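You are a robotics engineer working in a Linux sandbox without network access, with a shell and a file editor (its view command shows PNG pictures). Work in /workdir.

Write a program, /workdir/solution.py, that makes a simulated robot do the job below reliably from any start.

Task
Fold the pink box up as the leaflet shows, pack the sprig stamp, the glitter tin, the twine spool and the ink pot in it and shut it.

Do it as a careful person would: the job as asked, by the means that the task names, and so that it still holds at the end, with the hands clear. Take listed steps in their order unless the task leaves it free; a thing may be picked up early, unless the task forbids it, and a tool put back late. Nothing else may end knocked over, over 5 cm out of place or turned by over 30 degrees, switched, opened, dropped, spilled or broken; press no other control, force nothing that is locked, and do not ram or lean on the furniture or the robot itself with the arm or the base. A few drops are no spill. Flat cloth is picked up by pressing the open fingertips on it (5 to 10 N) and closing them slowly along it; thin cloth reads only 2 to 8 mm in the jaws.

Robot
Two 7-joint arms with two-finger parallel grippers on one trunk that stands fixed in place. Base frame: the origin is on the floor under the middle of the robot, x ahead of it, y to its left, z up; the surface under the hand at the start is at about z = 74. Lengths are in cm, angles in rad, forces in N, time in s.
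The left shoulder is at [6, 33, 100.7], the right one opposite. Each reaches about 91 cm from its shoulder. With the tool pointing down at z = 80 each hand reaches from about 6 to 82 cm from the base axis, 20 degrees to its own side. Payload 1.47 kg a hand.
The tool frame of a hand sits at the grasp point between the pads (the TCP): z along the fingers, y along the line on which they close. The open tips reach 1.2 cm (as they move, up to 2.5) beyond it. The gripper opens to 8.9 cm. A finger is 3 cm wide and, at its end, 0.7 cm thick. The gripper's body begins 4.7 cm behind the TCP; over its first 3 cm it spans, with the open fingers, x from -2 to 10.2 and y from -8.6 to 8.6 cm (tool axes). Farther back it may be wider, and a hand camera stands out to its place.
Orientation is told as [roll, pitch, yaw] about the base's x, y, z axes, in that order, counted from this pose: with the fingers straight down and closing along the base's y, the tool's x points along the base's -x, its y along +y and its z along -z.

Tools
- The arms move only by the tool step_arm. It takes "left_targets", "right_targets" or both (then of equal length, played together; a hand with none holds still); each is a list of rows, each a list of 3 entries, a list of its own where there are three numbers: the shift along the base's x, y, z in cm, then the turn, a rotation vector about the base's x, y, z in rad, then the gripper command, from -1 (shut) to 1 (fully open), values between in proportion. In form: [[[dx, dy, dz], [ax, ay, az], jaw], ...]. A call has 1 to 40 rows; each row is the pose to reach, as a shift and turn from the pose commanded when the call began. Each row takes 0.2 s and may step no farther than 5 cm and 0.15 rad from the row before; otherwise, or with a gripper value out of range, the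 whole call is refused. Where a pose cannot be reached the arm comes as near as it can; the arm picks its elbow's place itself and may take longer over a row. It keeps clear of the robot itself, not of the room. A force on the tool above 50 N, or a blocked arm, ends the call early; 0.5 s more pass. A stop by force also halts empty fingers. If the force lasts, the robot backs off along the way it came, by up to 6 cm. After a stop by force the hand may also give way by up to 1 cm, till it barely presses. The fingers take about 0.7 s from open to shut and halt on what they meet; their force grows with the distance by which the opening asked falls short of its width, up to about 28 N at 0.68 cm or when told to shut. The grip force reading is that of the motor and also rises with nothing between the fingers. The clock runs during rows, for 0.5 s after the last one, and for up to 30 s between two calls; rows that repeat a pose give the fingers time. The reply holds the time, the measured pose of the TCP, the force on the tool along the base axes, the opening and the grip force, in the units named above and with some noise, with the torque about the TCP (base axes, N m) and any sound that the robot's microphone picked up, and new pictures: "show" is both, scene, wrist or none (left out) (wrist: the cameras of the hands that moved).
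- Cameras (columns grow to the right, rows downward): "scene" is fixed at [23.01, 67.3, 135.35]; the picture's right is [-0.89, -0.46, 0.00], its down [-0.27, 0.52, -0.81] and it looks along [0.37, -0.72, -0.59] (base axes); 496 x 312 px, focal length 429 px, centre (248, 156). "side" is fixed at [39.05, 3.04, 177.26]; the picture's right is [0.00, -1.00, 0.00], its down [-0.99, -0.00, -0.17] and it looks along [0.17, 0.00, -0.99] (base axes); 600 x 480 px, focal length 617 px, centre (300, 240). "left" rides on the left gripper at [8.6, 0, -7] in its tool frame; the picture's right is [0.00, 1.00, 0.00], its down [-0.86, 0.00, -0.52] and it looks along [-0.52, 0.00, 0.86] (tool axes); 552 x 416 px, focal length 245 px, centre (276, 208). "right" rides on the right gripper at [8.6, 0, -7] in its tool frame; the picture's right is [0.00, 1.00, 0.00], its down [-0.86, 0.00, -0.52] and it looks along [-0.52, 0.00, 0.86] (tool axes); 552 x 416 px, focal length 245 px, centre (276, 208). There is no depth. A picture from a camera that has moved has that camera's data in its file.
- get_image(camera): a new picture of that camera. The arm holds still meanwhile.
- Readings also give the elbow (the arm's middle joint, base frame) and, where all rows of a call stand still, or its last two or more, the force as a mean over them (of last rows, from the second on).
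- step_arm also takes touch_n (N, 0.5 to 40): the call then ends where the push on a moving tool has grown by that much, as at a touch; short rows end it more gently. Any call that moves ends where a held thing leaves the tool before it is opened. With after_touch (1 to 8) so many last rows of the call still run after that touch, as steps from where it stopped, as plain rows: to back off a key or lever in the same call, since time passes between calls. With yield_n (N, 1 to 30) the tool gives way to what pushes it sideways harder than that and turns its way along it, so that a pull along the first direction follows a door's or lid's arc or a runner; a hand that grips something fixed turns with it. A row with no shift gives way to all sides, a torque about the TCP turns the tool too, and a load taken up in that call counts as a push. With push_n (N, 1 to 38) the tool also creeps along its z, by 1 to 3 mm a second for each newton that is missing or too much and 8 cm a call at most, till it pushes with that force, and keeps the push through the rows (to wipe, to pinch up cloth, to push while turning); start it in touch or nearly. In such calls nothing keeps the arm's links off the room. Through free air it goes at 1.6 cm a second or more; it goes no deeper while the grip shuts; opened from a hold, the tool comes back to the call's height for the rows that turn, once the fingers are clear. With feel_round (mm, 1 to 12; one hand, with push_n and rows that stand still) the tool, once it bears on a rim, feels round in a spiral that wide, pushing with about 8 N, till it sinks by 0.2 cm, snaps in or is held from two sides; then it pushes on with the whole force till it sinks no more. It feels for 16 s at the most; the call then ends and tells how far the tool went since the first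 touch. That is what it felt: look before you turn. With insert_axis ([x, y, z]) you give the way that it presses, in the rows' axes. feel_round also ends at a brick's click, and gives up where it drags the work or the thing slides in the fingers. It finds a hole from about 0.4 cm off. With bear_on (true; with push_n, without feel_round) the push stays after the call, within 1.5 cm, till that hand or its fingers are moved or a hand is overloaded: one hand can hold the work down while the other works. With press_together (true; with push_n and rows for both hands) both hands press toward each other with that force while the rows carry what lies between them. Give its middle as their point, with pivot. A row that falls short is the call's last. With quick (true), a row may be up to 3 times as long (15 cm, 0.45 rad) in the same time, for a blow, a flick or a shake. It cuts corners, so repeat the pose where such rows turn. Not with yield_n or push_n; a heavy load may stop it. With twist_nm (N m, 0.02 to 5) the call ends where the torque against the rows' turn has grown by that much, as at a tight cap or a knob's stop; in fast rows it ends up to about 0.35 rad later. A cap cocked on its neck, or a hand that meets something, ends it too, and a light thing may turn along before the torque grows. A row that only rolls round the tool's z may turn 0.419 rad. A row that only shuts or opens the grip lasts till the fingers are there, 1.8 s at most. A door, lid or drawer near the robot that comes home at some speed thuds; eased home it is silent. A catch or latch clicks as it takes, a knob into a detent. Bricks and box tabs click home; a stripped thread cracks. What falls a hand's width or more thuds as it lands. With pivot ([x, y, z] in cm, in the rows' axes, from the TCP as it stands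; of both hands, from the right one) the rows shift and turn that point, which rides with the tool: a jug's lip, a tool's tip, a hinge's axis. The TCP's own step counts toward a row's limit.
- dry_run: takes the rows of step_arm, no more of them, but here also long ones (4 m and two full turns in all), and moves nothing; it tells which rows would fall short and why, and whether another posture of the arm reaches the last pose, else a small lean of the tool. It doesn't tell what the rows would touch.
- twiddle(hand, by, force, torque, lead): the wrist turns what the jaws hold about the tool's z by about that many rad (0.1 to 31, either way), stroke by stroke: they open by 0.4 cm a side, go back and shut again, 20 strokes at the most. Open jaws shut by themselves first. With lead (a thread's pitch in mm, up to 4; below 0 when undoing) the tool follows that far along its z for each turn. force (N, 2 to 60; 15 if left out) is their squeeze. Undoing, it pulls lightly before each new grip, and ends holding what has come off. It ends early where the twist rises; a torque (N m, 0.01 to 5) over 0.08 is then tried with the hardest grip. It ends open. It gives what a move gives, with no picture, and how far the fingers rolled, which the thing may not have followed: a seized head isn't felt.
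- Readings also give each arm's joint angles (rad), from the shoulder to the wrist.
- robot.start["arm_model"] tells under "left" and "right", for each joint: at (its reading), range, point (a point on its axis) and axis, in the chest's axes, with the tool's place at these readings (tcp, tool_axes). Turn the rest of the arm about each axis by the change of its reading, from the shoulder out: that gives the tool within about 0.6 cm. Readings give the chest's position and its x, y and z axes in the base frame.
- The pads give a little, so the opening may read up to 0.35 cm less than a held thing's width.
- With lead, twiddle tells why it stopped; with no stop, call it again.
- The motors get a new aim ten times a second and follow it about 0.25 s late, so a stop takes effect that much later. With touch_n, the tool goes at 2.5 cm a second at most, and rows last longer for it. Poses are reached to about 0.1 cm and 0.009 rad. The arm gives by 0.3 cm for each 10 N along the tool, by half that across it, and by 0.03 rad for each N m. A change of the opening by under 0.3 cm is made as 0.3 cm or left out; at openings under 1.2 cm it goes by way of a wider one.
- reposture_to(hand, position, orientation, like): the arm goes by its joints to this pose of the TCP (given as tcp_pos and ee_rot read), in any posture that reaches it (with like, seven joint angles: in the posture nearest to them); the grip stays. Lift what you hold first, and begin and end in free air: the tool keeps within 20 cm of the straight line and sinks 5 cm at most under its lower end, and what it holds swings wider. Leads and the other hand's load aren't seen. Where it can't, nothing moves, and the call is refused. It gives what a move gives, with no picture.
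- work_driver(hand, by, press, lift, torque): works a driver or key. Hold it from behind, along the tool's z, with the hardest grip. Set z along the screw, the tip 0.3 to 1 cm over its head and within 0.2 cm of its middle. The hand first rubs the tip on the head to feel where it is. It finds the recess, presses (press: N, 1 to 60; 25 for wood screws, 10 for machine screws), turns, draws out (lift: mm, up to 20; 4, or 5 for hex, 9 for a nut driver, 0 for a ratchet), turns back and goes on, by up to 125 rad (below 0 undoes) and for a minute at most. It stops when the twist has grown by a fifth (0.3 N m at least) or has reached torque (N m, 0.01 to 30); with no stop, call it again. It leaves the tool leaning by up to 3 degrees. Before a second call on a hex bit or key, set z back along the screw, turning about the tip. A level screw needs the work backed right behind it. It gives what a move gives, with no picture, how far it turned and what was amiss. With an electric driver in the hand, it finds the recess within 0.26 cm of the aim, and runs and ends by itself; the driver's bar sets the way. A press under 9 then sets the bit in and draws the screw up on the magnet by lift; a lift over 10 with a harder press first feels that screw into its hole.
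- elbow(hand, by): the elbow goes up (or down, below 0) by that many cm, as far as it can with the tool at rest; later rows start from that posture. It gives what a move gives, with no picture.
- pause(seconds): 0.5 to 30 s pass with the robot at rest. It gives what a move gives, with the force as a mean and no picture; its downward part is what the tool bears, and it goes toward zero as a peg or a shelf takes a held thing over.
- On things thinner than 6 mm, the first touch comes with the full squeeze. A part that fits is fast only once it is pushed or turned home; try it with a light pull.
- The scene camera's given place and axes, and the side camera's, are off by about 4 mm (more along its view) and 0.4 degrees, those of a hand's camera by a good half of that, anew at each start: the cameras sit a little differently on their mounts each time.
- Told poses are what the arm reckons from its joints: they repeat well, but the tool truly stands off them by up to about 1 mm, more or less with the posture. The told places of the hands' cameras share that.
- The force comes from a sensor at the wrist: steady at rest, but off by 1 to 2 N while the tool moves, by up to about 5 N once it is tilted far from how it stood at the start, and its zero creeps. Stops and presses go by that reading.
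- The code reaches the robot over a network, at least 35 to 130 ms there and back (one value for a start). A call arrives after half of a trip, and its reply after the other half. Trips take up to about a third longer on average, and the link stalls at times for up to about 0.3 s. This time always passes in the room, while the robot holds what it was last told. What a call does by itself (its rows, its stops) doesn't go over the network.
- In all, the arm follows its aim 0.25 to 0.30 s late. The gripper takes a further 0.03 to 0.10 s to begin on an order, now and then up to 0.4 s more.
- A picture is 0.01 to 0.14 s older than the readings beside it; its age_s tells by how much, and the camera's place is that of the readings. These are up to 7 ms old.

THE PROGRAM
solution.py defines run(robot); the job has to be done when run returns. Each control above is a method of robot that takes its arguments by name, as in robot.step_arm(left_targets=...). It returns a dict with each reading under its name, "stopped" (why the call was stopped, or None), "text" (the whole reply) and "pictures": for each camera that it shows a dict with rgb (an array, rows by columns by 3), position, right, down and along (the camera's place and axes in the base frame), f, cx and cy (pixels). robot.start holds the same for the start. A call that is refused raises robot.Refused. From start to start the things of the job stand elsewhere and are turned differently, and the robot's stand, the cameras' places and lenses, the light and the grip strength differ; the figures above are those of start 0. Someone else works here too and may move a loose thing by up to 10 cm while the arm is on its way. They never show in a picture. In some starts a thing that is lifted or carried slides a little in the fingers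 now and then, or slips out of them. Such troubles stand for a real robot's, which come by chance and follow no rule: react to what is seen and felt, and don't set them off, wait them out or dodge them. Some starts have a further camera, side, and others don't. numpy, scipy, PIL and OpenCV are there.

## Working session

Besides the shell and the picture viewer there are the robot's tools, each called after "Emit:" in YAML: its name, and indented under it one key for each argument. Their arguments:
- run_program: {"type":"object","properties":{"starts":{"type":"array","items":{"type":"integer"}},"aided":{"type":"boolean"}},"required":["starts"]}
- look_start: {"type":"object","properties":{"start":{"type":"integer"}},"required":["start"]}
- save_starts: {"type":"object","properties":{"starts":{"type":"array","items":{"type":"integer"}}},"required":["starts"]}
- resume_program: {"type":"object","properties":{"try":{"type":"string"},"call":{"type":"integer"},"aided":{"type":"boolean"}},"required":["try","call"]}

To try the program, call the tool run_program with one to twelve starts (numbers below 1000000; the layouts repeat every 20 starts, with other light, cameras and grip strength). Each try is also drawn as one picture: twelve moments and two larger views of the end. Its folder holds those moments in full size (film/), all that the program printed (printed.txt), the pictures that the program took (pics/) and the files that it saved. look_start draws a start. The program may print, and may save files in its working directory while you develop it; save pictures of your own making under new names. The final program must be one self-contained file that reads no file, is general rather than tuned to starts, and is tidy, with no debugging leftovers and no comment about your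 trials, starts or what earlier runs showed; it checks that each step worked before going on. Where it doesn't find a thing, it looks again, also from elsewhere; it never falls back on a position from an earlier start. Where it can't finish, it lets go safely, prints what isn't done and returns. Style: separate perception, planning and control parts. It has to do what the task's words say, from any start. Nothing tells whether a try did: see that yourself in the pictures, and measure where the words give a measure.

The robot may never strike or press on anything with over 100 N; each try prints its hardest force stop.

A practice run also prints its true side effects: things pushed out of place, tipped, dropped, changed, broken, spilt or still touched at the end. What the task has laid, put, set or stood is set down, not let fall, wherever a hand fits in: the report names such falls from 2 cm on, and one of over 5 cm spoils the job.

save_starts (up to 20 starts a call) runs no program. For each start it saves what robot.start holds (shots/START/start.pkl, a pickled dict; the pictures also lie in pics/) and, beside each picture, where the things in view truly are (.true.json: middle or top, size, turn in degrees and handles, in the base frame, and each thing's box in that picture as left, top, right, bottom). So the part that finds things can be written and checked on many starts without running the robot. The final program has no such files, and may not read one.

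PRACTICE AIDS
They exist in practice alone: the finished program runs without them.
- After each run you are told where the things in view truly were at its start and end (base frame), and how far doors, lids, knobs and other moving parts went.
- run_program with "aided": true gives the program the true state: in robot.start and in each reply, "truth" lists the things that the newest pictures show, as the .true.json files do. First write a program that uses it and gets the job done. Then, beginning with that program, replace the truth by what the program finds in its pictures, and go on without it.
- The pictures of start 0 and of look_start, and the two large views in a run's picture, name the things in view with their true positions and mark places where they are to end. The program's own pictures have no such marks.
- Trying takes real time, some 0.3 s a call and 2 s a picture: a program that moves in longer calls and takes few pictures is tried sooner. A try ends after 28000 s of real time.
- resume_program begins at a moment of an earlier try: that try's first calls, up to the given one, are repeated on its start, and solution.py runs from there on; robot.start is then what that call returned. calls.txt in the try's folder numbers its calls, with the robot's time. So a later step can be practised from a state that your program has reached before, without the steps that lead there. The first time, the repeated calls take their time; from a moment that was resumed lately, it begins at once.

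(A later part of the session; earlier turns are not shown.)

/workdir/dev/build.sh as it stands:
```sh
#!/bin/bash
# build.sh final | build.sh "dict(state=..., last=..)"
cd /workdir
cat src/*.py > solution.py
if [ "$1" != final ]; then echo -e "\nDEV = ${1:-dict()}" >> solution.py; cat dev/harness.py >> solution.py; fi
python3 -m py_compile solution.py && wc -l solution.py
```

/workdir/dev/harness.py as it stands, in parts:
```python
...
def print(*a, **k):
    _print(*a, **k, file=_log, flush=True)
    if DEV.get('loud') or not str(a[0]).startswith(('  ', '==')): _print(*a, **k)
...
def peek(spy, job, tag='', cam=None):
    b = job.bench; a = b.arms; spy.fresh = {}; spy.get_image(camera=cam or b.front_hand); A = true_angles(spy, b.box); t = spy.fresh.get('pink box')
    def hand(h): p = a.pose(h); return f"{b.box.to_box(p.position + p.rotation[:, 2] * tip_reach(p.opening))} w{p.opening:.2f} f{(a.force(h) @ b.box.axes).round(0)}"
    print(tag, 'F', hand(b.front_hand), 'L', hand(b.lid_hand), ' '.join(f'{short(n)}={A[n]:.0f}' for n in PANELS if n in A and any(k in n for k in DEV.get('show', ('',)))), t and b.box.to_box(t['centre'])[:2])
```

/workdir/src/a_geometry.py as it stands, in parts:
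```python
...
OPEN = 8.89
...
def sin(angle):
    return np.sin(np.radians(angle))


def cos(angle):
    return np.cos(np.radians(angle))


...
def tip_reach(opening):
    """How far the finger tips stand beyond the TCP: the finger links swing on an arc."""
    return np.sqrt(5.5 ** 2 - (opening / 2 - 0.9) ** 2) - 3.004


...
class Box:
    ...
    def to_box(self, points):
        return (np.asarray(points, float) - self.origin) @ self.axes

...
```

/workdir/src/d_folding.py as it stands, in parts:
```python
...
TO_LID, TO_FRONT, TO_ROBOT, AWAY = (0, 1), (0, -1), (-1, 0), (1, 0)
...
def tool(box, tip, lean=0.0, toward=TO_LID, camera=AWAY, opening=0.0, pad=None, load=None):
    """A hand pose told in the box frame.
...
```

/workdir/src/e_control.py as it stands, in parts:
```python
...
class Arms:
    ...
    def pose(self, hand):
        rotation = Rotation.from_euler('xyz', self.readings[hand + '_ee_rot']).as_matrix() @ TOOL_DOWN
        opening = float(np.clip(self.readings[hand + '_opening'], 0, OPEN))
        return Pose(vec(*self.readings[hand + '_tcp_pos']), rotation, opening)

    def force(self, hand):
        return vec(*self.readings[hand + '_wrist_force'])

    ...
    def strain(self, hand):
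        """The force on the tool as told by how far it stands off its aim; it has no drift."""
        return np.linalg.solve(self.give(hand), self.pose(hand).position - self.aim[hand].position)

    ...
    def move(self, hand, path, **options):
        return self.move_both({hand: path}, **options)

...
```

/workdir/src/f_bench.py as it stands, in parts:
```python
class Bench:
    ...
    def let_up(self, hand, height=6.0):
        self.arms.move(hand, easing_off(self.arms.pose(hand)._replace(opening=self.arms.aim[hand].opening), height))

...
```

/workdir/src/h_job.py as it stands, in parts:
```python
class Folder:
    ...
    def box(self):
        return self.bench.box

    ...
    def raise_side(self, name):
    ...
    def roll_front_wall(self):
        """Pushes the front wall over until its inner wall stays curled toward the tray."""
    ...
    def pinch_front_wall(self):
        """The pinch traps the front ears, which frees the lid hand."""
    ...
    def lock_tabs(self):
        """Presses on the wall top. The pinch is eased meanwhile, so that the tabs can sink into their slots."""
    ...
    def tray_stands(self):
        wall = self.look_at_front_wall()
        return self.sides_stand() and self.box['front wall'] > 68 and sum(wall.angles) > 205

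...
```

Emit:
resume_program:
  try: "070_start4"
  call: 194
  aided: true

```text
start 4: the program ran to its end; ended at 452 s after 50 calls; force stops 0; side effects: kit box right front ear is still touched; picture: runs/071_start4/film.png
truly, at the start (base frame, cm): pink box middle [46.2, 12.5, 74.1], turned 180.0 degrees; sprig stamp middle [50.7, -25.9, 75.1], turned -114.0 degrees; pink box inside top [46.2, 12.3, 74.3], turned 180.0 degrees; glitter tin middle [54.2, 34.6, 75.0], turned 50.0 degrees; twine spool middle [60.2, -28.7, 75.0], turned -69.0 degrees; ink pot middle [51.9, 42.0, 75.0], turned 142.0 degrees; pink box inner wall middle [46.3, 28.0, 74.1], turned to 0.0 degrees (shut 90.0, open 0.0); pink box wall top middle [46.3, 25.5, 74.1], turned to -0.0 degrees (shut 90.0, open 0.0); pink box front wall middle [46.3, 22.9, 74.1], turned to -0.0 degrees (shut 90.0, open 0.0); pink box right lid wing middle [36.1, -8.1, 74.1], turned to 0.0 degrees (shut 90.0, open 0.0); pink box lid middle [46.1, -7.8, 74.1], turned to 0.0 degrees (shut 90.0, open 0.0); pink box right front ear middle [35.4, 23.2, 74.1], turned to -0.0 degrees (shut 90.0, open 0.0); pink box left front ear middle [57.2, 23.1, 74.1], turned to -0.0 degrees (shut 90.0, open 0.0); pink box lid flap middle [46.0, -17.3, 74.1], turned to 0.0 degrees (shut 90.0, open 0.0); pink box right back ear middle [35.2, 2.2, 74.1], turned to 0.0 degrees (shut 90.0, open 0.0); pink box back wall middle [46.1, 2.1, 74.1], turned to -0.0 degrees (shut 90.0, open 0.0)
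truly, at the end (base frame, cm): pink box middle [49.7, 7.4, 74.1], turned -169.0 degrees; sprig stamp middle [38.4, -38.2, 75.1], turned -115.0 degrees; pink box inside top [49.7, 7.2, 74.3], turned -169.0 degrees; glitter tin middle [54.2, 34.6, 75.0], turned 50.0 degrees; twine spool middle [61.6, -38.2, 75.0], turned -69.0 degrees; ink pot middle [51.9, 42.0, 75.0], turned 142.0 degrees; pink box right front ear middle [42.5, 13.9, 76.4], turned to 91.5 degrees (shut 90.0, open 0.0); pink box front wall middle [47.7, 17.4, 75.1], turned to 24.8 degrees (shut 90.0, open 0.0); pink box right back ear middle [45.2, -1.5, 76.4], turned to 88.9 degrees (shut 90.0, open 0.0); pink box wall top middle [47.2, 19.7, 76.3], turned to 13.5 degrees (shut 90.0, open 0.0); pink box inner wall middle [46.8, 21.6, 77.9], turned to 1.3 degrees (shut 90.0, open 0.0); pink box left front ear middle [55.8, 16.7, 77.7], turned to 88.2 degrees (shut 90.0, open 0.0); pink box back wall middle [51.7, -2.8, 74.2], turned to 0.0 degrees (shut 90.0, open 0.0); pink box right side middle [41.2, 5.7, 76.4], turned to 90.6 degrees (shut 90.0, open 0.0); pink box left side middle [59.5, 9.4, 75.9], turned to 51.9 degrees (shut 90.0, open 0.0); pink box left back ear middle [59.1, 1.3, 77.5], turned to 90.1 degrees (shut 90.0, open 0.0)
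truly, parts that move: pink box inner wall turns from 90 (shut) to 0 (open) degrees: 0 at the start, -1.5 to 11.7 on the way, 1.3 at the end; pink box wall top turns from 90 (shut) to 0 (open) degrees: -0 at the start, -0 to 30 on the way, 13.5 at the end; pink box front wall turns from 90 (shut) to 0 (open) degrees: -0 at the start, -0 to 49.9 on the way, 24.8 at the end; pink box right lid wing turns from 90 (shut) to 0 (open) degrees: 0 at the start, 0 to 0 on the way, 0 at the end; pink box lid turns from 90 (shut) to 0 (open) degrees: 0 at the start, 0 to 0 on the way, -0 at the end; pink box right front ear turns from 90 (shut) to 0 (open) degrees: -0 at the start, -0 to 150.6 on the way, 91.5 at the end; pink box left front ear turns from 90 (shut) to 0 (open) degrees: -0 at the start, -0 to 149.8 on the way, 88.2 at the end; pink box lid flap turns from 90 (shut) to 0 (open) degrees: 0 at the start, 0 to 0 on the way, 0 at the end
  7.67  4.41] w 8.83 f [-5.5  0.3 12.8] strain [-6.  -0.2 11.7]
z3.3 f10 tip [-0.14  7.67  4.4 ] w 8.83 f [-5.4  0.3 12.8] strain [-6.8  0.3 13.5]
end F [-0.91 -7.84  4.22] w8.89 f[ 1. -1.  2.] L [-0.14  7.67  4.4 ] w8.83 f[-5.  0. 13.] Ffe=88 Fbe=90 Nside=92 Nfe=90 Nbe=89 [ 0.84 -0.43]
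--- 12 -5.15 8.89
z4.4 f0 tip [-0.1   7.83  5.46] w 8.89 f [ 0.2 -0.   0.7] strain [ 0.4  0.1 -0.2]
z4.1 f0 tip [-0.16  7.82  5.3 ] w 8.89 f [-0.8  1.   3.5] strain [-2.   1.2  3.2]
z3.8 f0 tip [-0.25  7.7   5.08] w 8.89 f [-3.   0.7  6.1] strain [-3.7  0.5  4.8]
z3.6 f3 tip [-0.3   7.69  4.91] w 8.89 f [-4.3  1.5  9.8] strain [-5.   0.8  8.9]
z3.6 f6 tip [-0.4   7.67  4.82] w 8.89 f [-4.6  0.9 10.2] strain [-6.   0.5 10.8]
z3.4 f10 tip [-0.48  7.7   4.48] w 8.83 f [-5.  -0.2 11.9] strain [-6.7  0.7 13.3]
z3.3 f10 tip [-0.53  7.69  4.38] w 8.83 f [-5.6  1.  13.2] strain [-7.5  0.8 13.6]
end F [-0.91 -7.84  4.22] w8.89 f[ 1. -1.  2.] L [-0.53  7.69  4.38] w8.83 f[-6.  1. 13.] Ffe=88 Fbe=90 Nside=92 Nfe=90 Nbe=89 [ 1.14 -0.73]
--- 12 -5.6 8.89
z4.4 f0 tip [-0.61  7.8   5.45] w 8.89 f [ 0.1 -0.   0.8] strain [-0.5 -0.2 -0.1]
z4.1 f0 tip [-0.62  7.78  5.34] w 8.89 f [-2.   0.7  4.8] strain [-2.2  0.8  3.8]
z3.8 f0 tip [-0.61  7.74  5.08] w 8.89 f [-2.7  1.1  5.6] strain [-2.2  0.4  4.3]
z3.6 f3 tip [-0.74  7.75  4.93] w 8.89 f [-4.8  1.8 10.2] strain [-5.1  1.8  9.6]
z3.6 f6 tip [-0.91  7.73  4.82] w 8.89 f [-5.2  1.4 11.7] strain [-7.3  1.8 11.7]
z3.4 f10 tip [-0.9   7.73  4.65] w 8.89 f [-5.7  2.5 16.4] strain [-7.4  1.9 16.3]
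z3.3 f10 tip [-0.94  7.72  4.62] w 8.89 f [-6.1  3.2 18.6] strain [-8.5  2.5 17.9]
end F [-0.91 -7.88  4.24] w8.89 f[ 2. -2.  2.] L [-0.94  7.72  4.62] w8.89 f[-6.  3. 19.] Ffe=88 Fbe=90 Nside=92 Nfe=90 Nbe=89 [ 1.44 -1.04]
--- 12 -6.2 8.89
z4.4 f0 tip [-1.17  7.79  5.59] w 8.89 f [-1.3  1.3  4.3] strain [-0.9  0.6  2.5]
z4.1 f0 tip [-1.19  7.77  5.32] w 8.89 f [-2.5  1.5  5.4] strain [-1.4  0.4  3.1]
z3.8 f0 tip [-1.21  7.73  5.21] w 8.89 f [-3.8  2.8  8.7] strain [-3.4  1.4  7.1]
z3.6 f3 tip [-1.28  7.71  4.96] w 8.89 f [-4.3  1.  10. ] strain [-4.2  1.2  9.5]
z3.6 f6 tip [-1.4   7.68  4.87] w 8.89 f [-5.   1.5 11.6] strain [-5.5  0.8 11.5]
z3.4 f10 tip [-1.53  7.69  4.5 ] w 8.80 f [-6.3  0.6 14.2] strain [-6.8  0.7 13.8]
z3.3 f10 tip [-1.56  7.67  4.41] w 8.77 f [-6.3  0.3 14.4] strain [-7.8  0.8 14.7]
end F [-0.9  -7.86  4.24] w8.89 f[ 2. -1.  2.] L [-1.56  7.67  4.41] w8.77 f[-6.  0. 14.] Fside=52 Ffe=88 Fbe=90 Nside=92 Nfe=92 Nbe=89 [ 1.93 -1.44]
```

```bash
cd /workdir; head -22 runs/071_start4/printed.txt; ls runs/071_start4/pics | head -20; cat dev/mont.py
```

```text
--- 14 -4.8 8.2
z4.4 f0 tip [-0.17  7.84  5.47] w 8.19 f [ 0.4  0.1 -0.3] strain [ 0.1 -0.  -1.4]
z4.1 f0 tip [-0.11  7.79  5.28] w 8.19 f [ 0.7 -0.3  0.9] strain [ 0.6 -0.4 -0. ]
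z3.8 f0 tip [-0.12  7.73  4.99] w 8.26 f [0.1 0.2 2.5] strain [ 1.1 -1.5 -0.6]
z3.6 f3 tip [-0.21  7.76  4.74] w 8.29 f [-0.2 -0.1  4.7] strain [-0.2 -0.9  2.1]
z3.6 f6 tip [-0.35  7.76  4.63] w 8.32 f [-1.8 -0.1  5.7] strain [-1.8 -0.9  3.8]
z3.4 f10 tip [-0.54  7.81  4.24] w 8.38 f [-3.  -0.3  6. ] strain [-3.8 -0.4  5.4]
z3.3 f10 tip [-0.52  7.83  4.12] w 8.45 f [-2.5 -0.2  5.3] strain [-3.  -0.6  4.2]
end F [-0.83 -7.86  4.27] w8.89 f[ 1. -0.  2.] L [-0.52  7.83  4.12] w8.45 f[-3. -0.  5.] Ffe=88 Fbe=90 Nside=92 Nfe=90 Nbe=89 [ 0.34 -0.13]
--- 12 -4.8 8.89
z4.4 f0 tip [0.23 7.81 5.44] w 8.89 f [ 0.4 -0.3  0.3] strain [ 0.2 -0.3 -0.7]
z4.1 f0 tip [0.18 7.79 5.32] w 8.89 f [-1.3  0.5  3.7] strain [-2.2  0.9  3.4]
z3.8 f0 tip [0.09 7.64 5.17] w 8.89 f [-3.3 -0.2  7.1] strain [-4.4  0.2  6.4]
z3.6 f3 tip [0.03 7.64 4.89] w 8.89 f [-3.9  0.8  8.8] strain [-4.9 -0.   8.3]
z3.6 f6 tip [-0.    7.65  4.84] w 8.89 f [-4.6  0.  10.4] strain [-5.1 -0.  10.6]
z3.4 f10 tip [-0.14  7.67  4.41] w 8.83 f [-5.5  0.3 12.8] strain [-6.  -0.2 11.7]
z3.3 f10 tip [-0.14  7.67  4.4 ] w 8.83 f [-5.4  0.3 12.8] strain [-6.8  0.3 13.5]
end F [-0.91 -7.84  4.22] w8.89 f[ 1. -1.  2.] L [-0.14  7.67  4.4 ] w8.83 f[-5.  0. 13.] Ffe=88 Fbe=90 Nside=92 Nfe=90 Nbe=89 [ 0.84 -0.43]
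--- 12 -5.15 8.89
z4.4 f0 tip [-0.1   7.83  5.46] w 8.89 f [ 0.2 -0.   0.7] strain [ 0.4  0.1 -0.2]
z4.1 f0 tip [-0.16  7.82  5.3 ] w 8.89 f [-0.8  1.   3.5] strain [-2.   1.2  3.2]
z3.8 f0 tip [-0.25  7.7   5.08] w 8.89 f [-3.   0.7  6.1] strain [-3.7  0.5  4.8]
228_right.json
228_right.png
238_right.json
238_right.png
248_right.json
248_right.png
259_right.json
259_right.png
269_right.json
269_right.png
280_right.json
280_right.png
import sys
from PIL import Image, ImageDraw
def mont(out, files, cols=3, w=500):
    ims=[Image.open(f).convert('RGB') for f in files]
    ims=[i.resize((w,int(i.size[1]*w/i.size[0])),Image.LANCZOS) for i in ims]
    h=max(i.size[1] for i in ims)
    W=Image.new('RGB',(w*min(cols,len(ims)),h*((len(ims)+cols-1)//cols)))
    for k,i in enumerate(ims):
        ImageDraw.Draw(i).text((4,2),files[k].split('/')[-1][:-4],fill=(255,255,0),font_size=16,stroke_width=1,stroke_fill=(0,0,0))
        W.paste(i,(w*(k%cols),h*(k//cols)))
    W.save(out)
if __name__=='__main__': mont('/workdir/v/m.png',sys.argv[3:],int(sys.argv[1]),int(sys.argv[2]))
```

```bash
cd /workdir; python3 dev/mont.py 3 552 runs/070_start4/pics/194_right.png runs/071_start4/pics/228_right.png runs/071_start4/pics/238_right.png runs/071_start4/pics/248_right.png runs/071_start4/pics/259_right.png runs/071_start4/pics/269_right.png || ls runs/070_start4/pics | grep 19
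```

```text
192_left.json
192_left.png
319_left.json
319_left.pngTraceback (most recent call last):
  File "/workdir/dev/mont.py", line 12, in <module>
    if __name__=='__main__': mont('/workdir/v/m.png',sys.argv[3:],int(sys.argv[1]),int(sys.argv[2]))
                             ~~~~^^^^^^^^^^^^^^^^^^^^^^^^^^^^^^^^^^^^^^^^^^^^^^^^^^^^^^^^^^^^^^^^^^^
  File "/workdir/dev/mont.py", line 4, in mont
    ims=[Image.open(f).convert('RGB') for f in files]
         ~~~~~~~~~~^^^
    fp = builtins.open(filename, "rb")
FileNotFoundError: [Errno 2] No such file or directory: 'runs/070_start4/pics/194_right.png'
```

View /workdir/v/m.png

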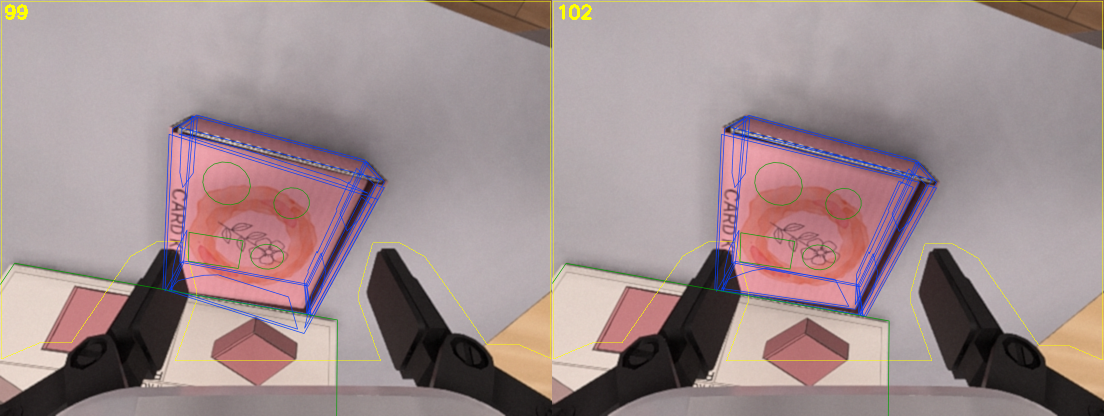

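```bash
cd /workdir; python3 dev/mont.py 2 552 runs/071_start4/pics/228_right.png runs/071_start4/pics/238_right.png runs/071_start4/pics/248_right.png runs/071_start4/pics/259_right.png
```

```text
(no output)
```

View /workdir/v/m.png

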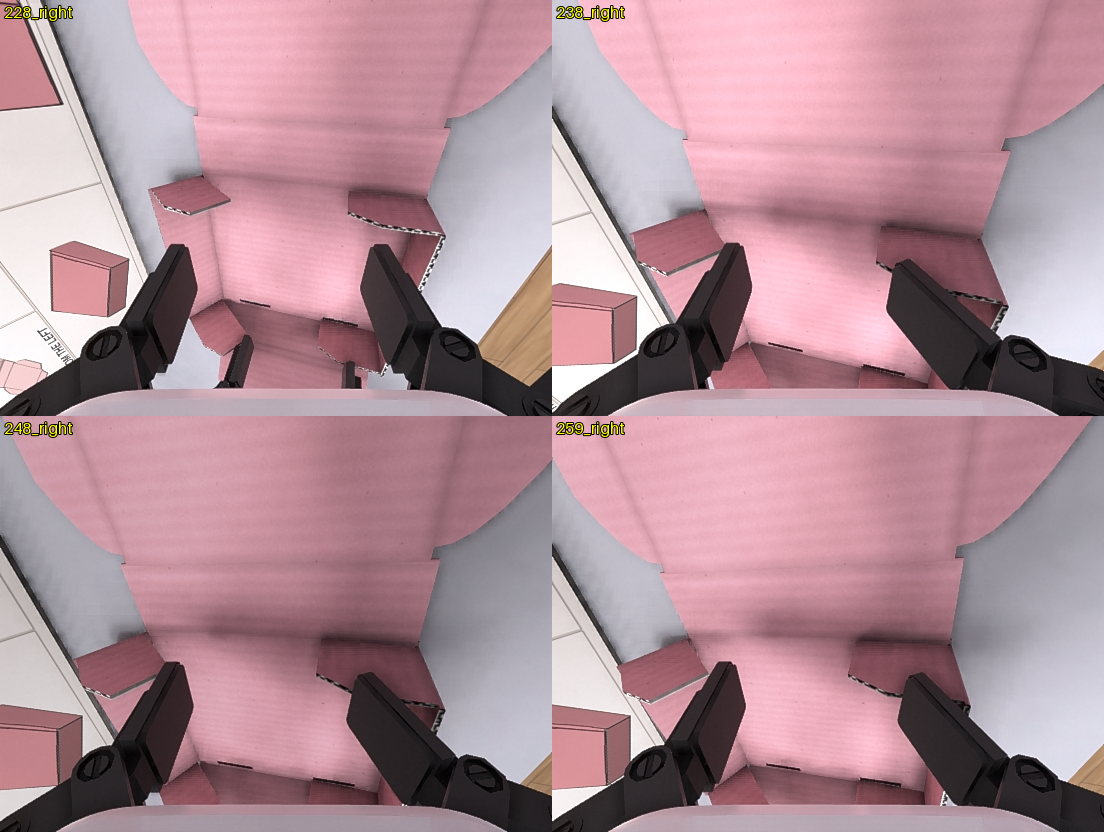

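```bash
cd /workdir; ls -d runs/068* runs/067*; cat runs/068*/printed.txt | cut -c1-170 | head -50; grep -l "got away\|sprung" runs/06[25]*/printed.txt runs/058*/printed.txt
```

```text
runs/067_start4
runs/068_start4
r5 F [-0.79 -7.82  4.33] w8.89 f[ 0. -0.  4.] L [-0.34  7.66  5.16] w8.89 f[-3.  1.  7.] Nside=92 Nbe=92 [0.17 0.03]
    strain [-5.8  0.7  7. ] [ 2.1 -0.4  1.9]
r7 F [-0.77 -7.83  4.32] w8.89 f[ 1. -1.  4.] L [-0.5   7.62  4.86] w8.89 f[-4. -0. 10.] Nside=92 Nbe=92 [ 0.27 -0.07]
    strain [-7.6  0.3 12. ] [ 2.6 -0.4  1.5]
r9 F [-0.76 -7.84  4.32] w8.89 f[ 1. -0.  3.] L [-0.52  7.66  4.56] w8.89 f[-3.  0. 11.] Nside=92 Nbe=90 [ 0.57 -0.27]
    strain [-7.4  0.6 14.5] [ 2.8 -0.4  1.4]
r12 F [-0.78 -7.83  4.29] w8.89 f[ 1. -1.  3.] L [-0.59  7.64  4.35] w8.83 f[-6.  2. 14.] Nside=92 Nbe=91 [ 0.57 -0.27]
    strain [-7.7  0.  13. ] [ 2.7 -0.3  0.9]
off F [-0.77 -7.89 10.22] w8.89 f[ 1. -0.  0.] L [-0.46  7.65  4.32] w8.80 f[-4. -0. 11.] Nside=92 Nbe=90 [ 0.77 -0.27]
    strain [-5.3 -0.7 11.5]
wait F [-0.74 -7.88 10.21] w8.89 f[ 1. -0.  0.] L [-0.45  7.66  4.31] w8.80 f[-3. -0. 11.] Nside=92 Nbe=90 [ 0.77 -0.27]
wait F [-0.74 -7.87 10.21] w8.89 f[ 1. -0. -0.] L [-0.44  7.67  4.31] w8.80 f[-4. -0. 11.] Nside=92 Nbe=90 [ 0.87 -0.27]
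    strain [-5.1 -0.5 11.4]
runs/062_start15/printed.txt
runs/062_start18/printed.txt
runs/065_start4/printed.txt
runs/058_start0/printed.txt
runs/058_start10/printed.txt
runs/058_start12/printed.txt
runs/058_start13/printed.txt
runs/058_start15/printed.txt
runs/058_start3/printed.txt
runs/058_start7/printed.txt
```

```bash
cd /workdir; cat > dev/x.py <<'E'
def rep(tag):
    p = arms.pose(L); tip = bench.box.to_box(p.position + p.rotation[:, 2] * tip_reach(p.opening))
    print(tag, 'tip', tip, 'w %.2f' % p.opening, 'f', (arms.force(L) @ bench.box.axes).round(1), 'strain', (arms.strain(L) @ bench.box.axes).round(1))
arms.move(L, [tool(bench.box, (0, 9, 8), camera=TO_LID)] * 5)
for edge in (-3.2, -3.6, -4.0, -4.4, -4.8, -5.2, -5.6, -6.0, -6.5):
    arms.move(L, [tool(bench.box, (edge + 0.7, 7.82, 5.0), camera=TO_LID)] * 2)
    hit = arms.move(L, [tool(bench.box, (edge + 0.7, 7.82, z), camera=TO_LID) for z in np.arange(4.8, 2.4, -0.2)], touch=2)
    rep(f'edge {edge} {hit}')
    bench.let_up(L, 1)
peek(spy, job, 'end', L)
E
dev/build.sh "dict(state='/workdir/runs/070_start4/v035.pkl', snippet='/workdir/dev/x.py', loud=True, show=('side','ear'))"
```

```text
2208 solution.py
```

Emit:
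resume_program:
  try: "070_start4"
  call: 194
  aided: true

```text
start 4: the program ran to its end; ended at 435 s after 29 calls; force stops 0; side effects: kit box right front ear is still touched; picture: runs/072_start4/film.png
truly, at the start (base frame, cm): pink box middle [46.2, 12.5, 74.1], turned 180.0 degrees; sprig stamp middle [50.7, -25.9, 75.1], turned -114.0 degrees; pink box inside top [46.2, 12.3, 74.3], turned 180.0 degrees; glitter tin middle [54.2, 34.6, 75.0], turned 50.0 degrees; twine spool middle [60.2, -28.7, 75.0], turned -69.0 degrees; ink pot middle [51.9, 42.0, 75.0], turned 142.0 degrees; pink box inner wall middle [46.3, 28.0, 74.1], turned to 0.0 degrees (shut 90.0, open 0.0); pink box wall top middle [46.3, 25.5, 74.1], turned to -0.0 degrees (shut 90.0, open 0.0); pink box front wall middle [46.3, 22.9, 74.1], turned to -0.0 degrees (shut 90.0, open 0.0); pink box right lid wing middle [36.1, -8.1, 74.1], turned to 0.0 degrees (shut 90.0, open 0.0); pink box lid middle [46.1, -7.8, 74.1], turned to 0.0 degrees (shut 90.0, open 0.0); pink box right front ear middle [35.4, 23.2, 74.1], turned to -0.0 degrees (shut 90.0, open 0.0); pink box left front ear middle [57.2, 23.1, 74.1], turned to -0.0 degrees (shut 90.0, open 0.0); pink box lid flap middle [46.0, -17.3, 74.1], turned to 0.0 degrees (shut 90.0, open 0.0); pink box right back ear middle [35.2, 2.2, 74.1], turned to 0.0 degrees (shut 90.0, open 0.0); pink box back wall middle [46.1, 2.1, 74.1], turned to -0.0 degrees (shut 90.0, open 0.0)
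truly, at the end (base frame, cm): pink box middle [48.4, 5.8, 74.2], turned 179.0 degrees; sprig stamp middle [38.4, -38.2, 75.1], turned -115.0 degrees; pink box inside top [48.4, 5.6, 74.3], turned 179.0 degrees; glitter tin middle [54.2, 34.6, 75.0], turned 50.0 degrees; twine spool middle [61.6, -38.2, 75.0], turned -69.0 degrees; ink pot middle [51.9, 42.0, 75.0], turned 142.0 degrees; pink box right back ear middle [41.7, -1.9, 76.8], turned to 88.3 degrees (shut 90.0, open 0.0); pink box front wall middle [48.7, 16.0, 75.1], turned to 24.6 degrees (shut 90.0, open 0.0); pink box right front ear middle [42.4, 13.9, 76.9], turned to 87.4 degrees (shut 90.0, open 0.0); pink box wall top middle [48.8, 18.3, 76.2], turned to 13.5 degrees (shut 90.0, open 0.0); pink box inner wall middle [48.8, 20.3, 77.9], turned to 1.3 degrees (shut 90.0, open 0.0); pink box left front ear middle [56.4, 13.5, 77.7], turned to 88.2 degrees (shut 90.0, open 0.0); pink box right side middle [39.4, 6.0, 76.4], turned to 79.3 degrees (shut 90.0, open 0.0); pink box back wall middle [48.2, -4.6, 74.2], turned to -0.0 degrees (shut 90.0, open 0.0); pink box left side middle [58.5, 5.5, 75.9], turned to 51.9 degrees (shut 90.0, open 0.0); pink box left back ear middle [56.3, -2.2, 77.5], turned to 90.1 degrees (shut 90.0, open 0.0)
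truly, parts that move: pink box inner wall turns from 90 (shut) to 0 (open) degrees: 0 at the start, 0 to 1.3 on the way, 1.3 at the end; pink box wall top turns from 90 (shut) to 0 (open) degrees: -0 at the start, -0 to 13.5 on the way, 13.5 at the end; pink box front wall turns from 90 (shut) to 0 (open) degrees: -0 at the start, -0 to 24.8 on the way, 24.6 at the end; pink box right lid wing turns from 90 (shut) to 0 (open) degrees: 0 at the start, 0 to 0 on the way, 0 at the end; pink box lid turns from 90 (shut) to 0 (open) degrees: 0 at the start, 0 to 0 on the way, -0 at the end; pink box right front ear turns from 90 (shut) to 0 (open) degrees: -0 at the start, -0 to 90.1 on the way, 87.4 at the end; pink box left front ear turns from 90 (shut) to 0 (open) degrees: -0 at the start, -0 to 88.4 on the way, 88.2 at the end; pink box lid flap turns from 90 (shut) to 0 (open) degrees: 0 at the start, 0 to 0 on the way, 0 at the end
edge -3.2 True tip [-2.46  7.76  2.94] w 0.00 f [-0.1  0.   0.5] strain [0. 0. 0.]
edge -3.6 True tip [-2.88  7.83  3.6 ] w 0.00 f [ 0.1 -0.3  0.4] strain [0. 0. 0.]
edge -4.0 True tip [-3.35  7.79  3.91] w 0.00 f [0.  0.  0.6] strain [0. 0. 0.]
edge -4.4 True tip [-3.7   7.89  4.16] w 0.00 f [ 0.1 -0.1  0.3] strain [0. 0. 0.]
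edge -4.8 True tip [-4.06  7.74  4.39] w 0.00 f [ 0.3 -0.1  0.2] strain [0. 0. 0.]
edge -5.2 True tip [-4.49  7.85  4.62] w 0.00 f [ 0.1 -0.1  0.3] strain [0. 0. 0.]
edge -5.6 True tip [-4.97  7.85  4.82] w 0.00 f [0.  0.1 0.2] strain [0. 0. 0.]
edge -6.0 True tip [-5.24  7.81  4.92] w 0.00 f [-0.2  0.  -0.1] strain [0. 0. 0.]
edge -6.5 True tip [-5.84  7.8   4.97] w 0.00 f [-0.4  0.1  0.5] strain [0. 0. 0.]
end F [-0.72 -7.92  4.94] w8.89 f[ 0. -1.  2.] L [-5.85  7.83  5.95] w0.00 f[ 0.  0. -0.] Fside=52 Ffe=88 Fbe=90 Nside=79 Nfe=87 Nbe=88 [0.64 0.17]
```

```bash
cd /workdir; cat > dev/x.py <<'E'
def rep(tag):
    p = arms.pose(L); tip = bench.box.to_box(p.position + p.rotation[:, 2] * tip_reach(p.opening))
    print(tag, 'tip', tip, 'w %.2f' % p.opening, 'f', (arms.force(L) @ bench.box.axes).round(1), 'strain', (arms.strain(L) @ bench.box.axes).round(1))
def pose(z, force=0, yaw=0, roll=0, u=-4.445):
    along = (cos(yaw), -sin(yaw))
    return tool(bench.box, (u, 7.82, z), roll, along, (sin(yaw), cos(yaw)), OPEN, along, (0, 0, force))
arms.move(L, [pose(6, 0, 22, 0, -5.2)] * 3)
for z, f in ((4.7, 0), (4.5, 0), (4.35, 3), (4.3, 6), (4.2, 8)):
    arms.move(L, [pose(z, f, 22, 0, -5.2)] * 3); rep(f'z{z} f{f}')
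peek(spy, job, 'near', L)
bench.let_up(F); rep('F off')
folder.raise_side('far'); rep('far up')
peek(spy, job, 'far', L)
for yaw, roll in ((22, 4), (11, 4), (0, 4), (0, 0)):
    arms.move(L, [pose(4.2, 8, yaw, roll, -5.2)] * 3); rep(f'yaw{yaw} roll{roll}')
peek(spy, job, 'both', L)
for u in (-4.8, -4.445):
    arms.move(L, [pose(4.3, 4, 0, 0, u)] * 3); rep(f'u{u}')
for z, f in ((4.2, 10), (4.1, 15), (4.0, 20), (3.8, 20), (3.6, 20), (3.4, 20), (3.2, 20)):
    arms.move(L, [pose(z, f)] * 3); rep(f'z{z} f{f}')
    if z in (4.0, 3.2): peek(spy, job, 'p', L)
E
dev/build.sh "dict(state='/workdir/runs/070_start4/v035.pkl', snippet='/workdir/dev/x.py', loud=True, show=('side','be'))"
```

```text
2208 solution.py
```

Emit:
resume_program:
  try: "070_start4"
  call: 194
  aided: true

```text
start 4: the program ran to its end; ended at 428 s after 29 calls; force stops 0; side effects: kit box right front ear is still touched; kit box right back ear is still touched; kit box left front ear is still touched; kit box left back ear is still touched; picture: runs/073_start4/film.png
truly, at the start (base frame, cm): pink box middle [46.2, 12.5, 74.1], turned 180.0 degrees; sprig stamp middle [50.7, -25.9, 75.1], turned -114.0 degrees; pink box inside top [46.2, 12.3, 74.3], turned 180.0 degrees; glitter tin middle [54.2, 34.6, 75.0], turned 50.0 degrees; twine spool middle [60.2, -28.7, 75.0], turned -69.0 degrees; ink pot middle [51.9, 42.0, 75.0], turned 142.0 degrees; pink box inner wall middle [46.3, 28.0, 74.1], turned to 0.0 degrees (shut 90.0, open 0.0); pink box wall top middle [46.3, 25.5, 74.1], turned to -0.0 degrees (shut 90.0, open 0.0); pink box front wall middle [46.3, 22.9, 74.1], turned to -0.0 degrees (shut 90.0, open 0.0); pink box right lid wing middle [36.1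, -8.1, 74.1], turned to 0.0 degrees (shut 90.0, open 0.0); pink box lid middle [46.1, -7.8, 74.1], turned to 0.0 degrees (shut 90.0, open 0.0); pink box right front ear middle [35.4, 23.2, 74.1], turned to -0.0 degrees (shut 90.0, open 0.0); pink box left front ear middle [57.2, 23.1, 74.1], turned to -0.0 degrees (shut 90.0, open 0.0); pink box lid flap middle [46.0, -17.3, 74.1], turned to 0.0 degrees (shut 90.0, open 0.0); pink box right back ear middle [35.2, 2.2, 74.1], turned to 0.0 degrees (shut 90.0, open 0.0); pink box back wall middle [46.1, 2.1, 74.1], turned to -0.0 degrees (shut 90.0, open 0.0)
truly, at the end (base frame, cm): pink box middle [48.1, 6.1, 74.1], turned -179.0 degrees; sprig stamp middle [38.4, -38.2, 75.1], turned -115.0 degrees; pink box inside top [48.1, 5.9, 74.3], turned -179.0 degrees; glitter tin middle [54.2, 34.6, 75.0], turned 50.0 degrees; twine spool middle [61.6, -38.2, 75.0], turned -69.0 degrees; ink pot middle [51.9, 42.0, 75.0], turned 142.0 degrees; pink box front wall middle [48.0, 16.3, 75.1], turned to 24.8 degrees (shut 90.0, open 0.0); pink box wall top middle [48.0, 18.6, 76.3], turned to 13.5 degrees (shut 90.0, open 0.0); pink box right back ear middle [42.1, -1.5, 76.3], turned to 96.8 degrees (shut 90.0, open 0.0); pink box back wall middle [48.2, -4.4, 74.1], turned to 0.0 degrees (shut 90.0, open 0.0); pink box right front ear middle [42.3, 13.9, 76.3], turned to 89.0 degrees (shut 90.0, open 0.0); pink box inner wall middle [47.9, 20.6, 77.9], turned to 1.3 degrees (shut 90.0, open 0.0); pink box left front ear middle [53.8, 14.0, 76.4], turned to 88.8 degrees (shut 90.0, open 0.0); pink box left back ear middle [54.3, -1.6, 76.4], turned to 91.1 degrees (shut 90.0, open 0.0); pink box right side middle [39.5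, 6.0, 76.4], turned to 92.1 degrees (shut 90.0, open 0.0); pink box left side middle [56.8, 6.2, 76.4], turned to 89.1 degrees (shut 90.0, open 0.0)
truly, parts that move: pink box inner wall turns from 90 (shut) to 0 (open) degrees: 0 at the start, 0 to 1.3 on the way, 1.3 at the end; pink box wall top turns from 90 (shut) to 0 (open) degrees: -0 at the start, -0 to 13.5 on the way, 13.5 at the end; pink box front wall turns from 90 (shut) to 0 (open) degrees: -0 at the start, -0 to 24.8 on the way, 24.8 at the end; pink box right lid wing turns from 90 (shut) to 0 (open) degrees: 0 at the start, 0 to 0 on the way, 0 at the end; pink box lid turns from 90 (shut) to 0 (open) degrees: 0 at the start, 0 to 0 on the way, 0 at the end; pink box right front ear turns from 90 (shut) to 0 (open) degrees: -0 at the start, -0 to 90 on the way, 89 at the end; pink box left front ear turns from 90 (shut) to 0 (open) degrees: -0 at the start, -0 to 88.8 on the way, 88.8 at the end; pink box lid flap turns from 90 (shut) to 0 (open) degrees: 0 at the start, 0 to 0 on the way, 0 at the end
z4.7 f0 tip [-1.1   6.16  4.61] w 8.89 f [ 0.1  1.2 -1.2] strain [ 0.2 -0.3 -1.6]
z4.5 f0 tip [-1.08  6.17  4.46] w 8.89 f [0.  1.2 0.4] strain [ 0.1  0.1 -0.7]
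z4.35 f3 tip [-1.1   6.17  4.38] w 8.89 f [0.  1.3 3.9] strain [-0.9  0.8  4. ]
z4.3 f6 tip [-1.22  6.18  4.27] w 8.89 f [-1.3  2.2  7.3] strain [-2.5  1.2  6.8]
z4.2 f8 tip [-1.28  6.19  4.21] w 8.89 f [-3.   2.8  9.9] strain [-4.   2.1 10.2]
near F [-0.89 -7.91  4.23] w8.89 f[ 1. -3.  2.] L [-1.28  6.19  4.21] w8.89 f[-3.  3. 10.] Fside=52 Nside=92 [ 0.14 -0.03]
F off tip [-1.33  6.15  4.14] w 8.89 f [-2.4  1.1  8.4] strain [-4.1  1.1  8.8]
  look v1 c205 F ag 0.99 sd 0.04 err uv [-0.03 -0.05] yaw -0.4 Fside=51/52 ±1
far up tip [-1.44  6.21  4.12] w 8.89 f [-2.7  0.8  8.3] strain [-4.   0.7  8.3]
far F [-0.61 -7.84  4.36] w8.89 f[ 1. -0.  5.] L [-1.44  6.21  4.12] w8.89 f[-3.  1.  8.] Fside=87 Nside=92 [0.03 0.05]
yaw22 roll4 tip [-1.46  6.05  4.42] w 8.89 f [-3.6 -0.1  7.8] strain [-5.4 -0.   8.5]
yaw11 roll4 tip [-1.13  6.94  4.35] w 8.89 f [-3.2  0.9  8.6] strain [-3.6  0.1  6.9]
yaw0 roll4 tip [-1.03  7.73  4.36] w 8.89 f [-1.8  0.1  6.2] strain [-3.1 -0.9  6.6]
yaw0 roll0 tip [-1.05  7.76  4.05] w 8.89 f [-1.6  0.4  7.1] strain [-3.9 -0.2  7. ]
both F [-0.63 -7.85  4.35] w8.89 f[ 0. -0.  5.] L [-1.05  7.76  4.05] w8.89 f[-2.  0.  7.] Fside=87 Nside=92 [0.03 0.05]
u-4.8 tip [-0.51  7.69  4.29] w 8.89 f [-1.3  0.6  5.8] strain [-1.9 -1.3  4.1]
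u-4.445 tip [-0.28  7.65  4.29] w 8.89 f [-3.1  0.1  6. ] strain [-4.2 -1.   5.1]
z4.2 f10 tip [-0.3   7.63  4.26] w 8.89 f [-3.8 -0.2 12.3] strain [-4.9 -0.8 12.5]
z4.1 f15 tip [-0.55  7.62  4.1 ] w 8.89 f [-6.8  1.  16.8] strain [-9.   0.2 18.4]
z4.0 f20 tip [-0.71  7.61  3.96] w 8.89 f [-9.1  0.4 22.6] strain [-11.6   0.8  23.9]
p F [-0.69 -7.85  4.27] w8.89 f[ 1. -0.  4.] L [-0.71  7.61  3.96] w8.89 f[-9.  0. 23.] Fside=88 Nside=92 [0.13 0.05]
z3.8 f20 tip [-0.69  7.59  3.94] w 8.89 f [-10.2   2.4  26.5] strain [-12.7   1.5  27.5]
z3.6 f20 tip [-0.67  7.58  3.93] w 8.89 f [-10.2   2.   29.3] strain [-13.9   2.5  31.1]
z3.4 f20 tip [-0.64  7.58  3.92] w 8.89 f [-11.6   3.5  32.8] strain [-14.9   3.6  34.9]
z3.2 f20 tip [-0.61  7.52  3.91] w 8.89 f [-12.3   3.6  34.9] strain [-15.6   3.9  38.2]
p F [-0.71 -7.87  4.24] w8.89 f[ 1. -0.  3.] L [-0.61  7.52  3.91] w8.89 f[-12.   4.  35.] Fside=89 Nside=92 [ 0.23 -0.05]
```

```bash
cd /workdir; head -12 runs/073_start4/printed.txt; python3 dev/mont.py 3 480 $(ls runs/073_start4/pics/*right.png | tail -5)
```

```text
z4.7 f0 tip [-1.1   6.16  4.61] w 8.89 f [ 0.1  1.2 -1.2] strain [ 0.2 -0.3 -1.6]
z4.5 f0 tip [-1.08  6.17  4.46] w 8.89 f [0.  1.2 0.4] strain [ 0.1  0.1 -0.7]
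z4.35 f3 tip [-1.1   6.17  4.38] w 8.89 f [0.  1.3 3.9] strain [-0.9  0.8  4. ]
z4.3 f6 tip [-1.22  6.18  4.27] w 8.89 f [-1.3  2.2  7.3] strain [-2.5  1.2  6.8]
z4.2 f8 tip [-1.28  6.19  4.21] w 8.89 f [-3.   2.8  9.9] strain [-4.   2.1 10.2]
near F [-0.89 -7.91  4.23] w8.89 f[ 1. -3.  2.] L [-1.28  6.19  4.21] w8.89 f[-3.  3. 10.] Fside=52 Nside=92 [ 0.14 -0.03]
F off tip [-1.33  6.15  4.14] w 8.89 f [-2.4  1.1  8.4] strain [-4.1  1.1  8.8]
  look v1 c205 F ag 0.99 sd 0.04 err uv [-0.03 -0.05] yaw -0.4 Fside=51/52 ±1
far up tip [-1.44  6.21  4.12] w 8.89 f [-2.7  0.8  8.3] strain [-4.   0.7  8.3]
far F [-0.61 -7.84  4.36] w8.89 f[ 1. -0.  5.] L [-1.44  6.21  4.12] w8.89 f[-3.  1.  8.] Fside=87 Nside=92 [0.03 0.05]
yaw22 roll4 tip [-1.46  6.05  4.42] w 8.89 f [-3.6 -0.1  7.8] strain [-5.4 -0.   8.5]
yaw11 roll4 tip [-1.13  6.94  4.35] w 8.89 f [-3.2  0.9  8.6] strain [-3.6  0.1  6.9]
```

View /workdir/v/m.png

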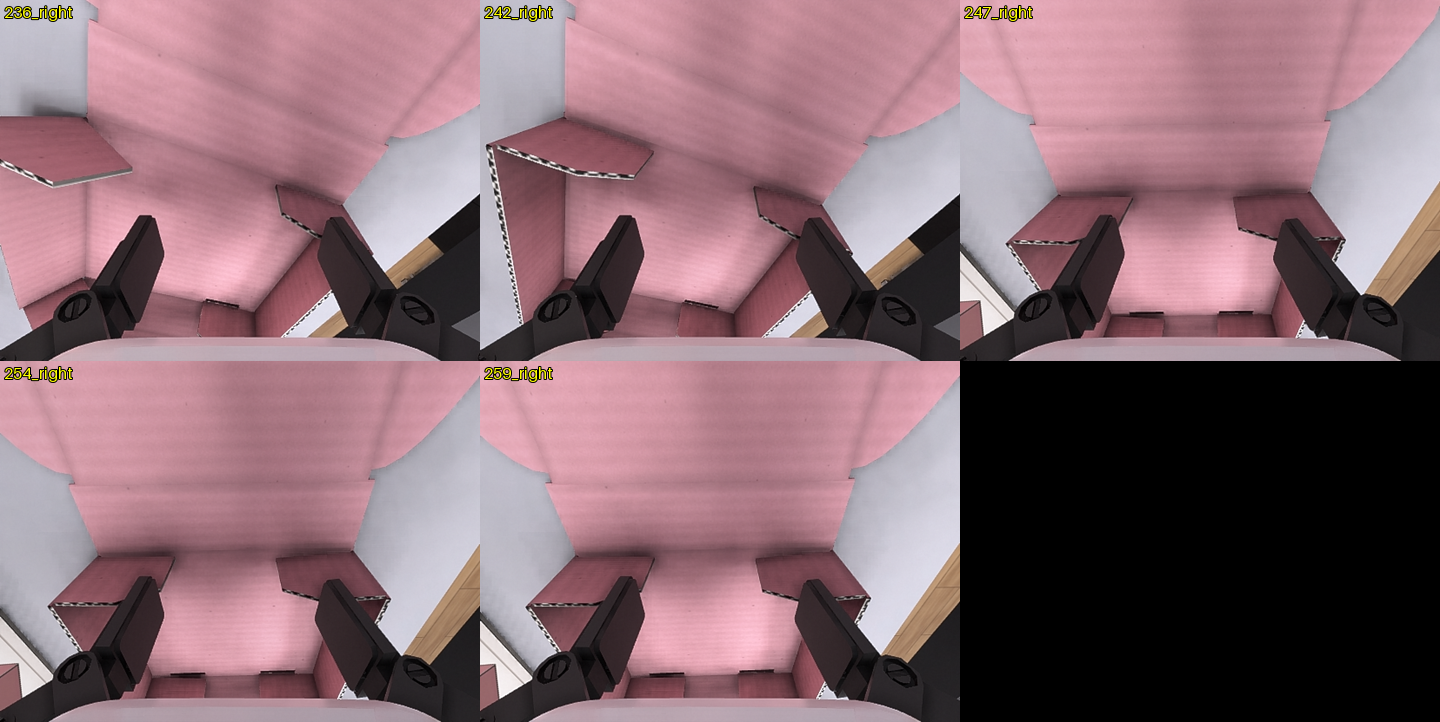

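```bash
cd /workdir; cat > dev/x.py <<'E'
def rep(tag):
    p = arms.pose(L); tip = bench.box.to_box(p.position + p.rotation[:, 2] * tip_reach(p.opening))
    print(tag, 'tip', tip, 'w %.2f' % p.opening, 'f', (arms.force(L) @ bench.box.axes).round(1), 'strain', (arms.strain(L) @ bench.box.axes).round(1))
def pose(z, force=0, yaw=0, roll=0, u=-4.445, side=0.0):
    along = (cos(yaw), -sin(yaw))
    return tool(bench.box, (u, 7.82, z), roll, along, (sin(yaw), cos(yaw)), OPEN, along, (-side * force, 0, force))
arms.move(L, [pose(6, 0, 22)] * 3)
for z, f in ((4.6, 0), (4.4, 0), (4.3, 3), (4.2, 6)):
    arms.move(L, [pose(z, f, 22, side=0.3)] * 3); rep(f'z{z} f{f}')
bench.let_up(F); rep('F off')
peek(spy, job, 'near', L)
folder.raise_side('far'); rep('far up')
for yaw, roll in ((22, 5), (0, 5), (0, 0)):
    arms.move(L, [pose(4.2, 6, yaw, roll, side=0.3)] * 3); rep(f'yaw{yaw} roll{roll}')
peek(spy, job, 'both', L)
for z, f in ((4.2, 10), (4.1, 15), (4.0, 20), (3.8, 20), (3.6, 20)):
    arms.move(L, [pose(z, f)] * 3); rep(f'z{z} f{f}')
bench.let_up(F); rep('F off'); peek(spy, job, 'p', L)
folder.roll_front_wall(); rep('rolled'); peek(spy, job, 'p', L)
folder.pinch_front_wall(); peek(spy, job, 'p', L)
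folder.lock_tabs(); print(folder.tray_stands())
E
dev/build.sh "dict(state='/workdir/runs/070_start4/v035.pkl', snippet='/workdir/dev/x.py', loud=True, show=('side','back ear'))"
```

```text
2208 solution.py
```

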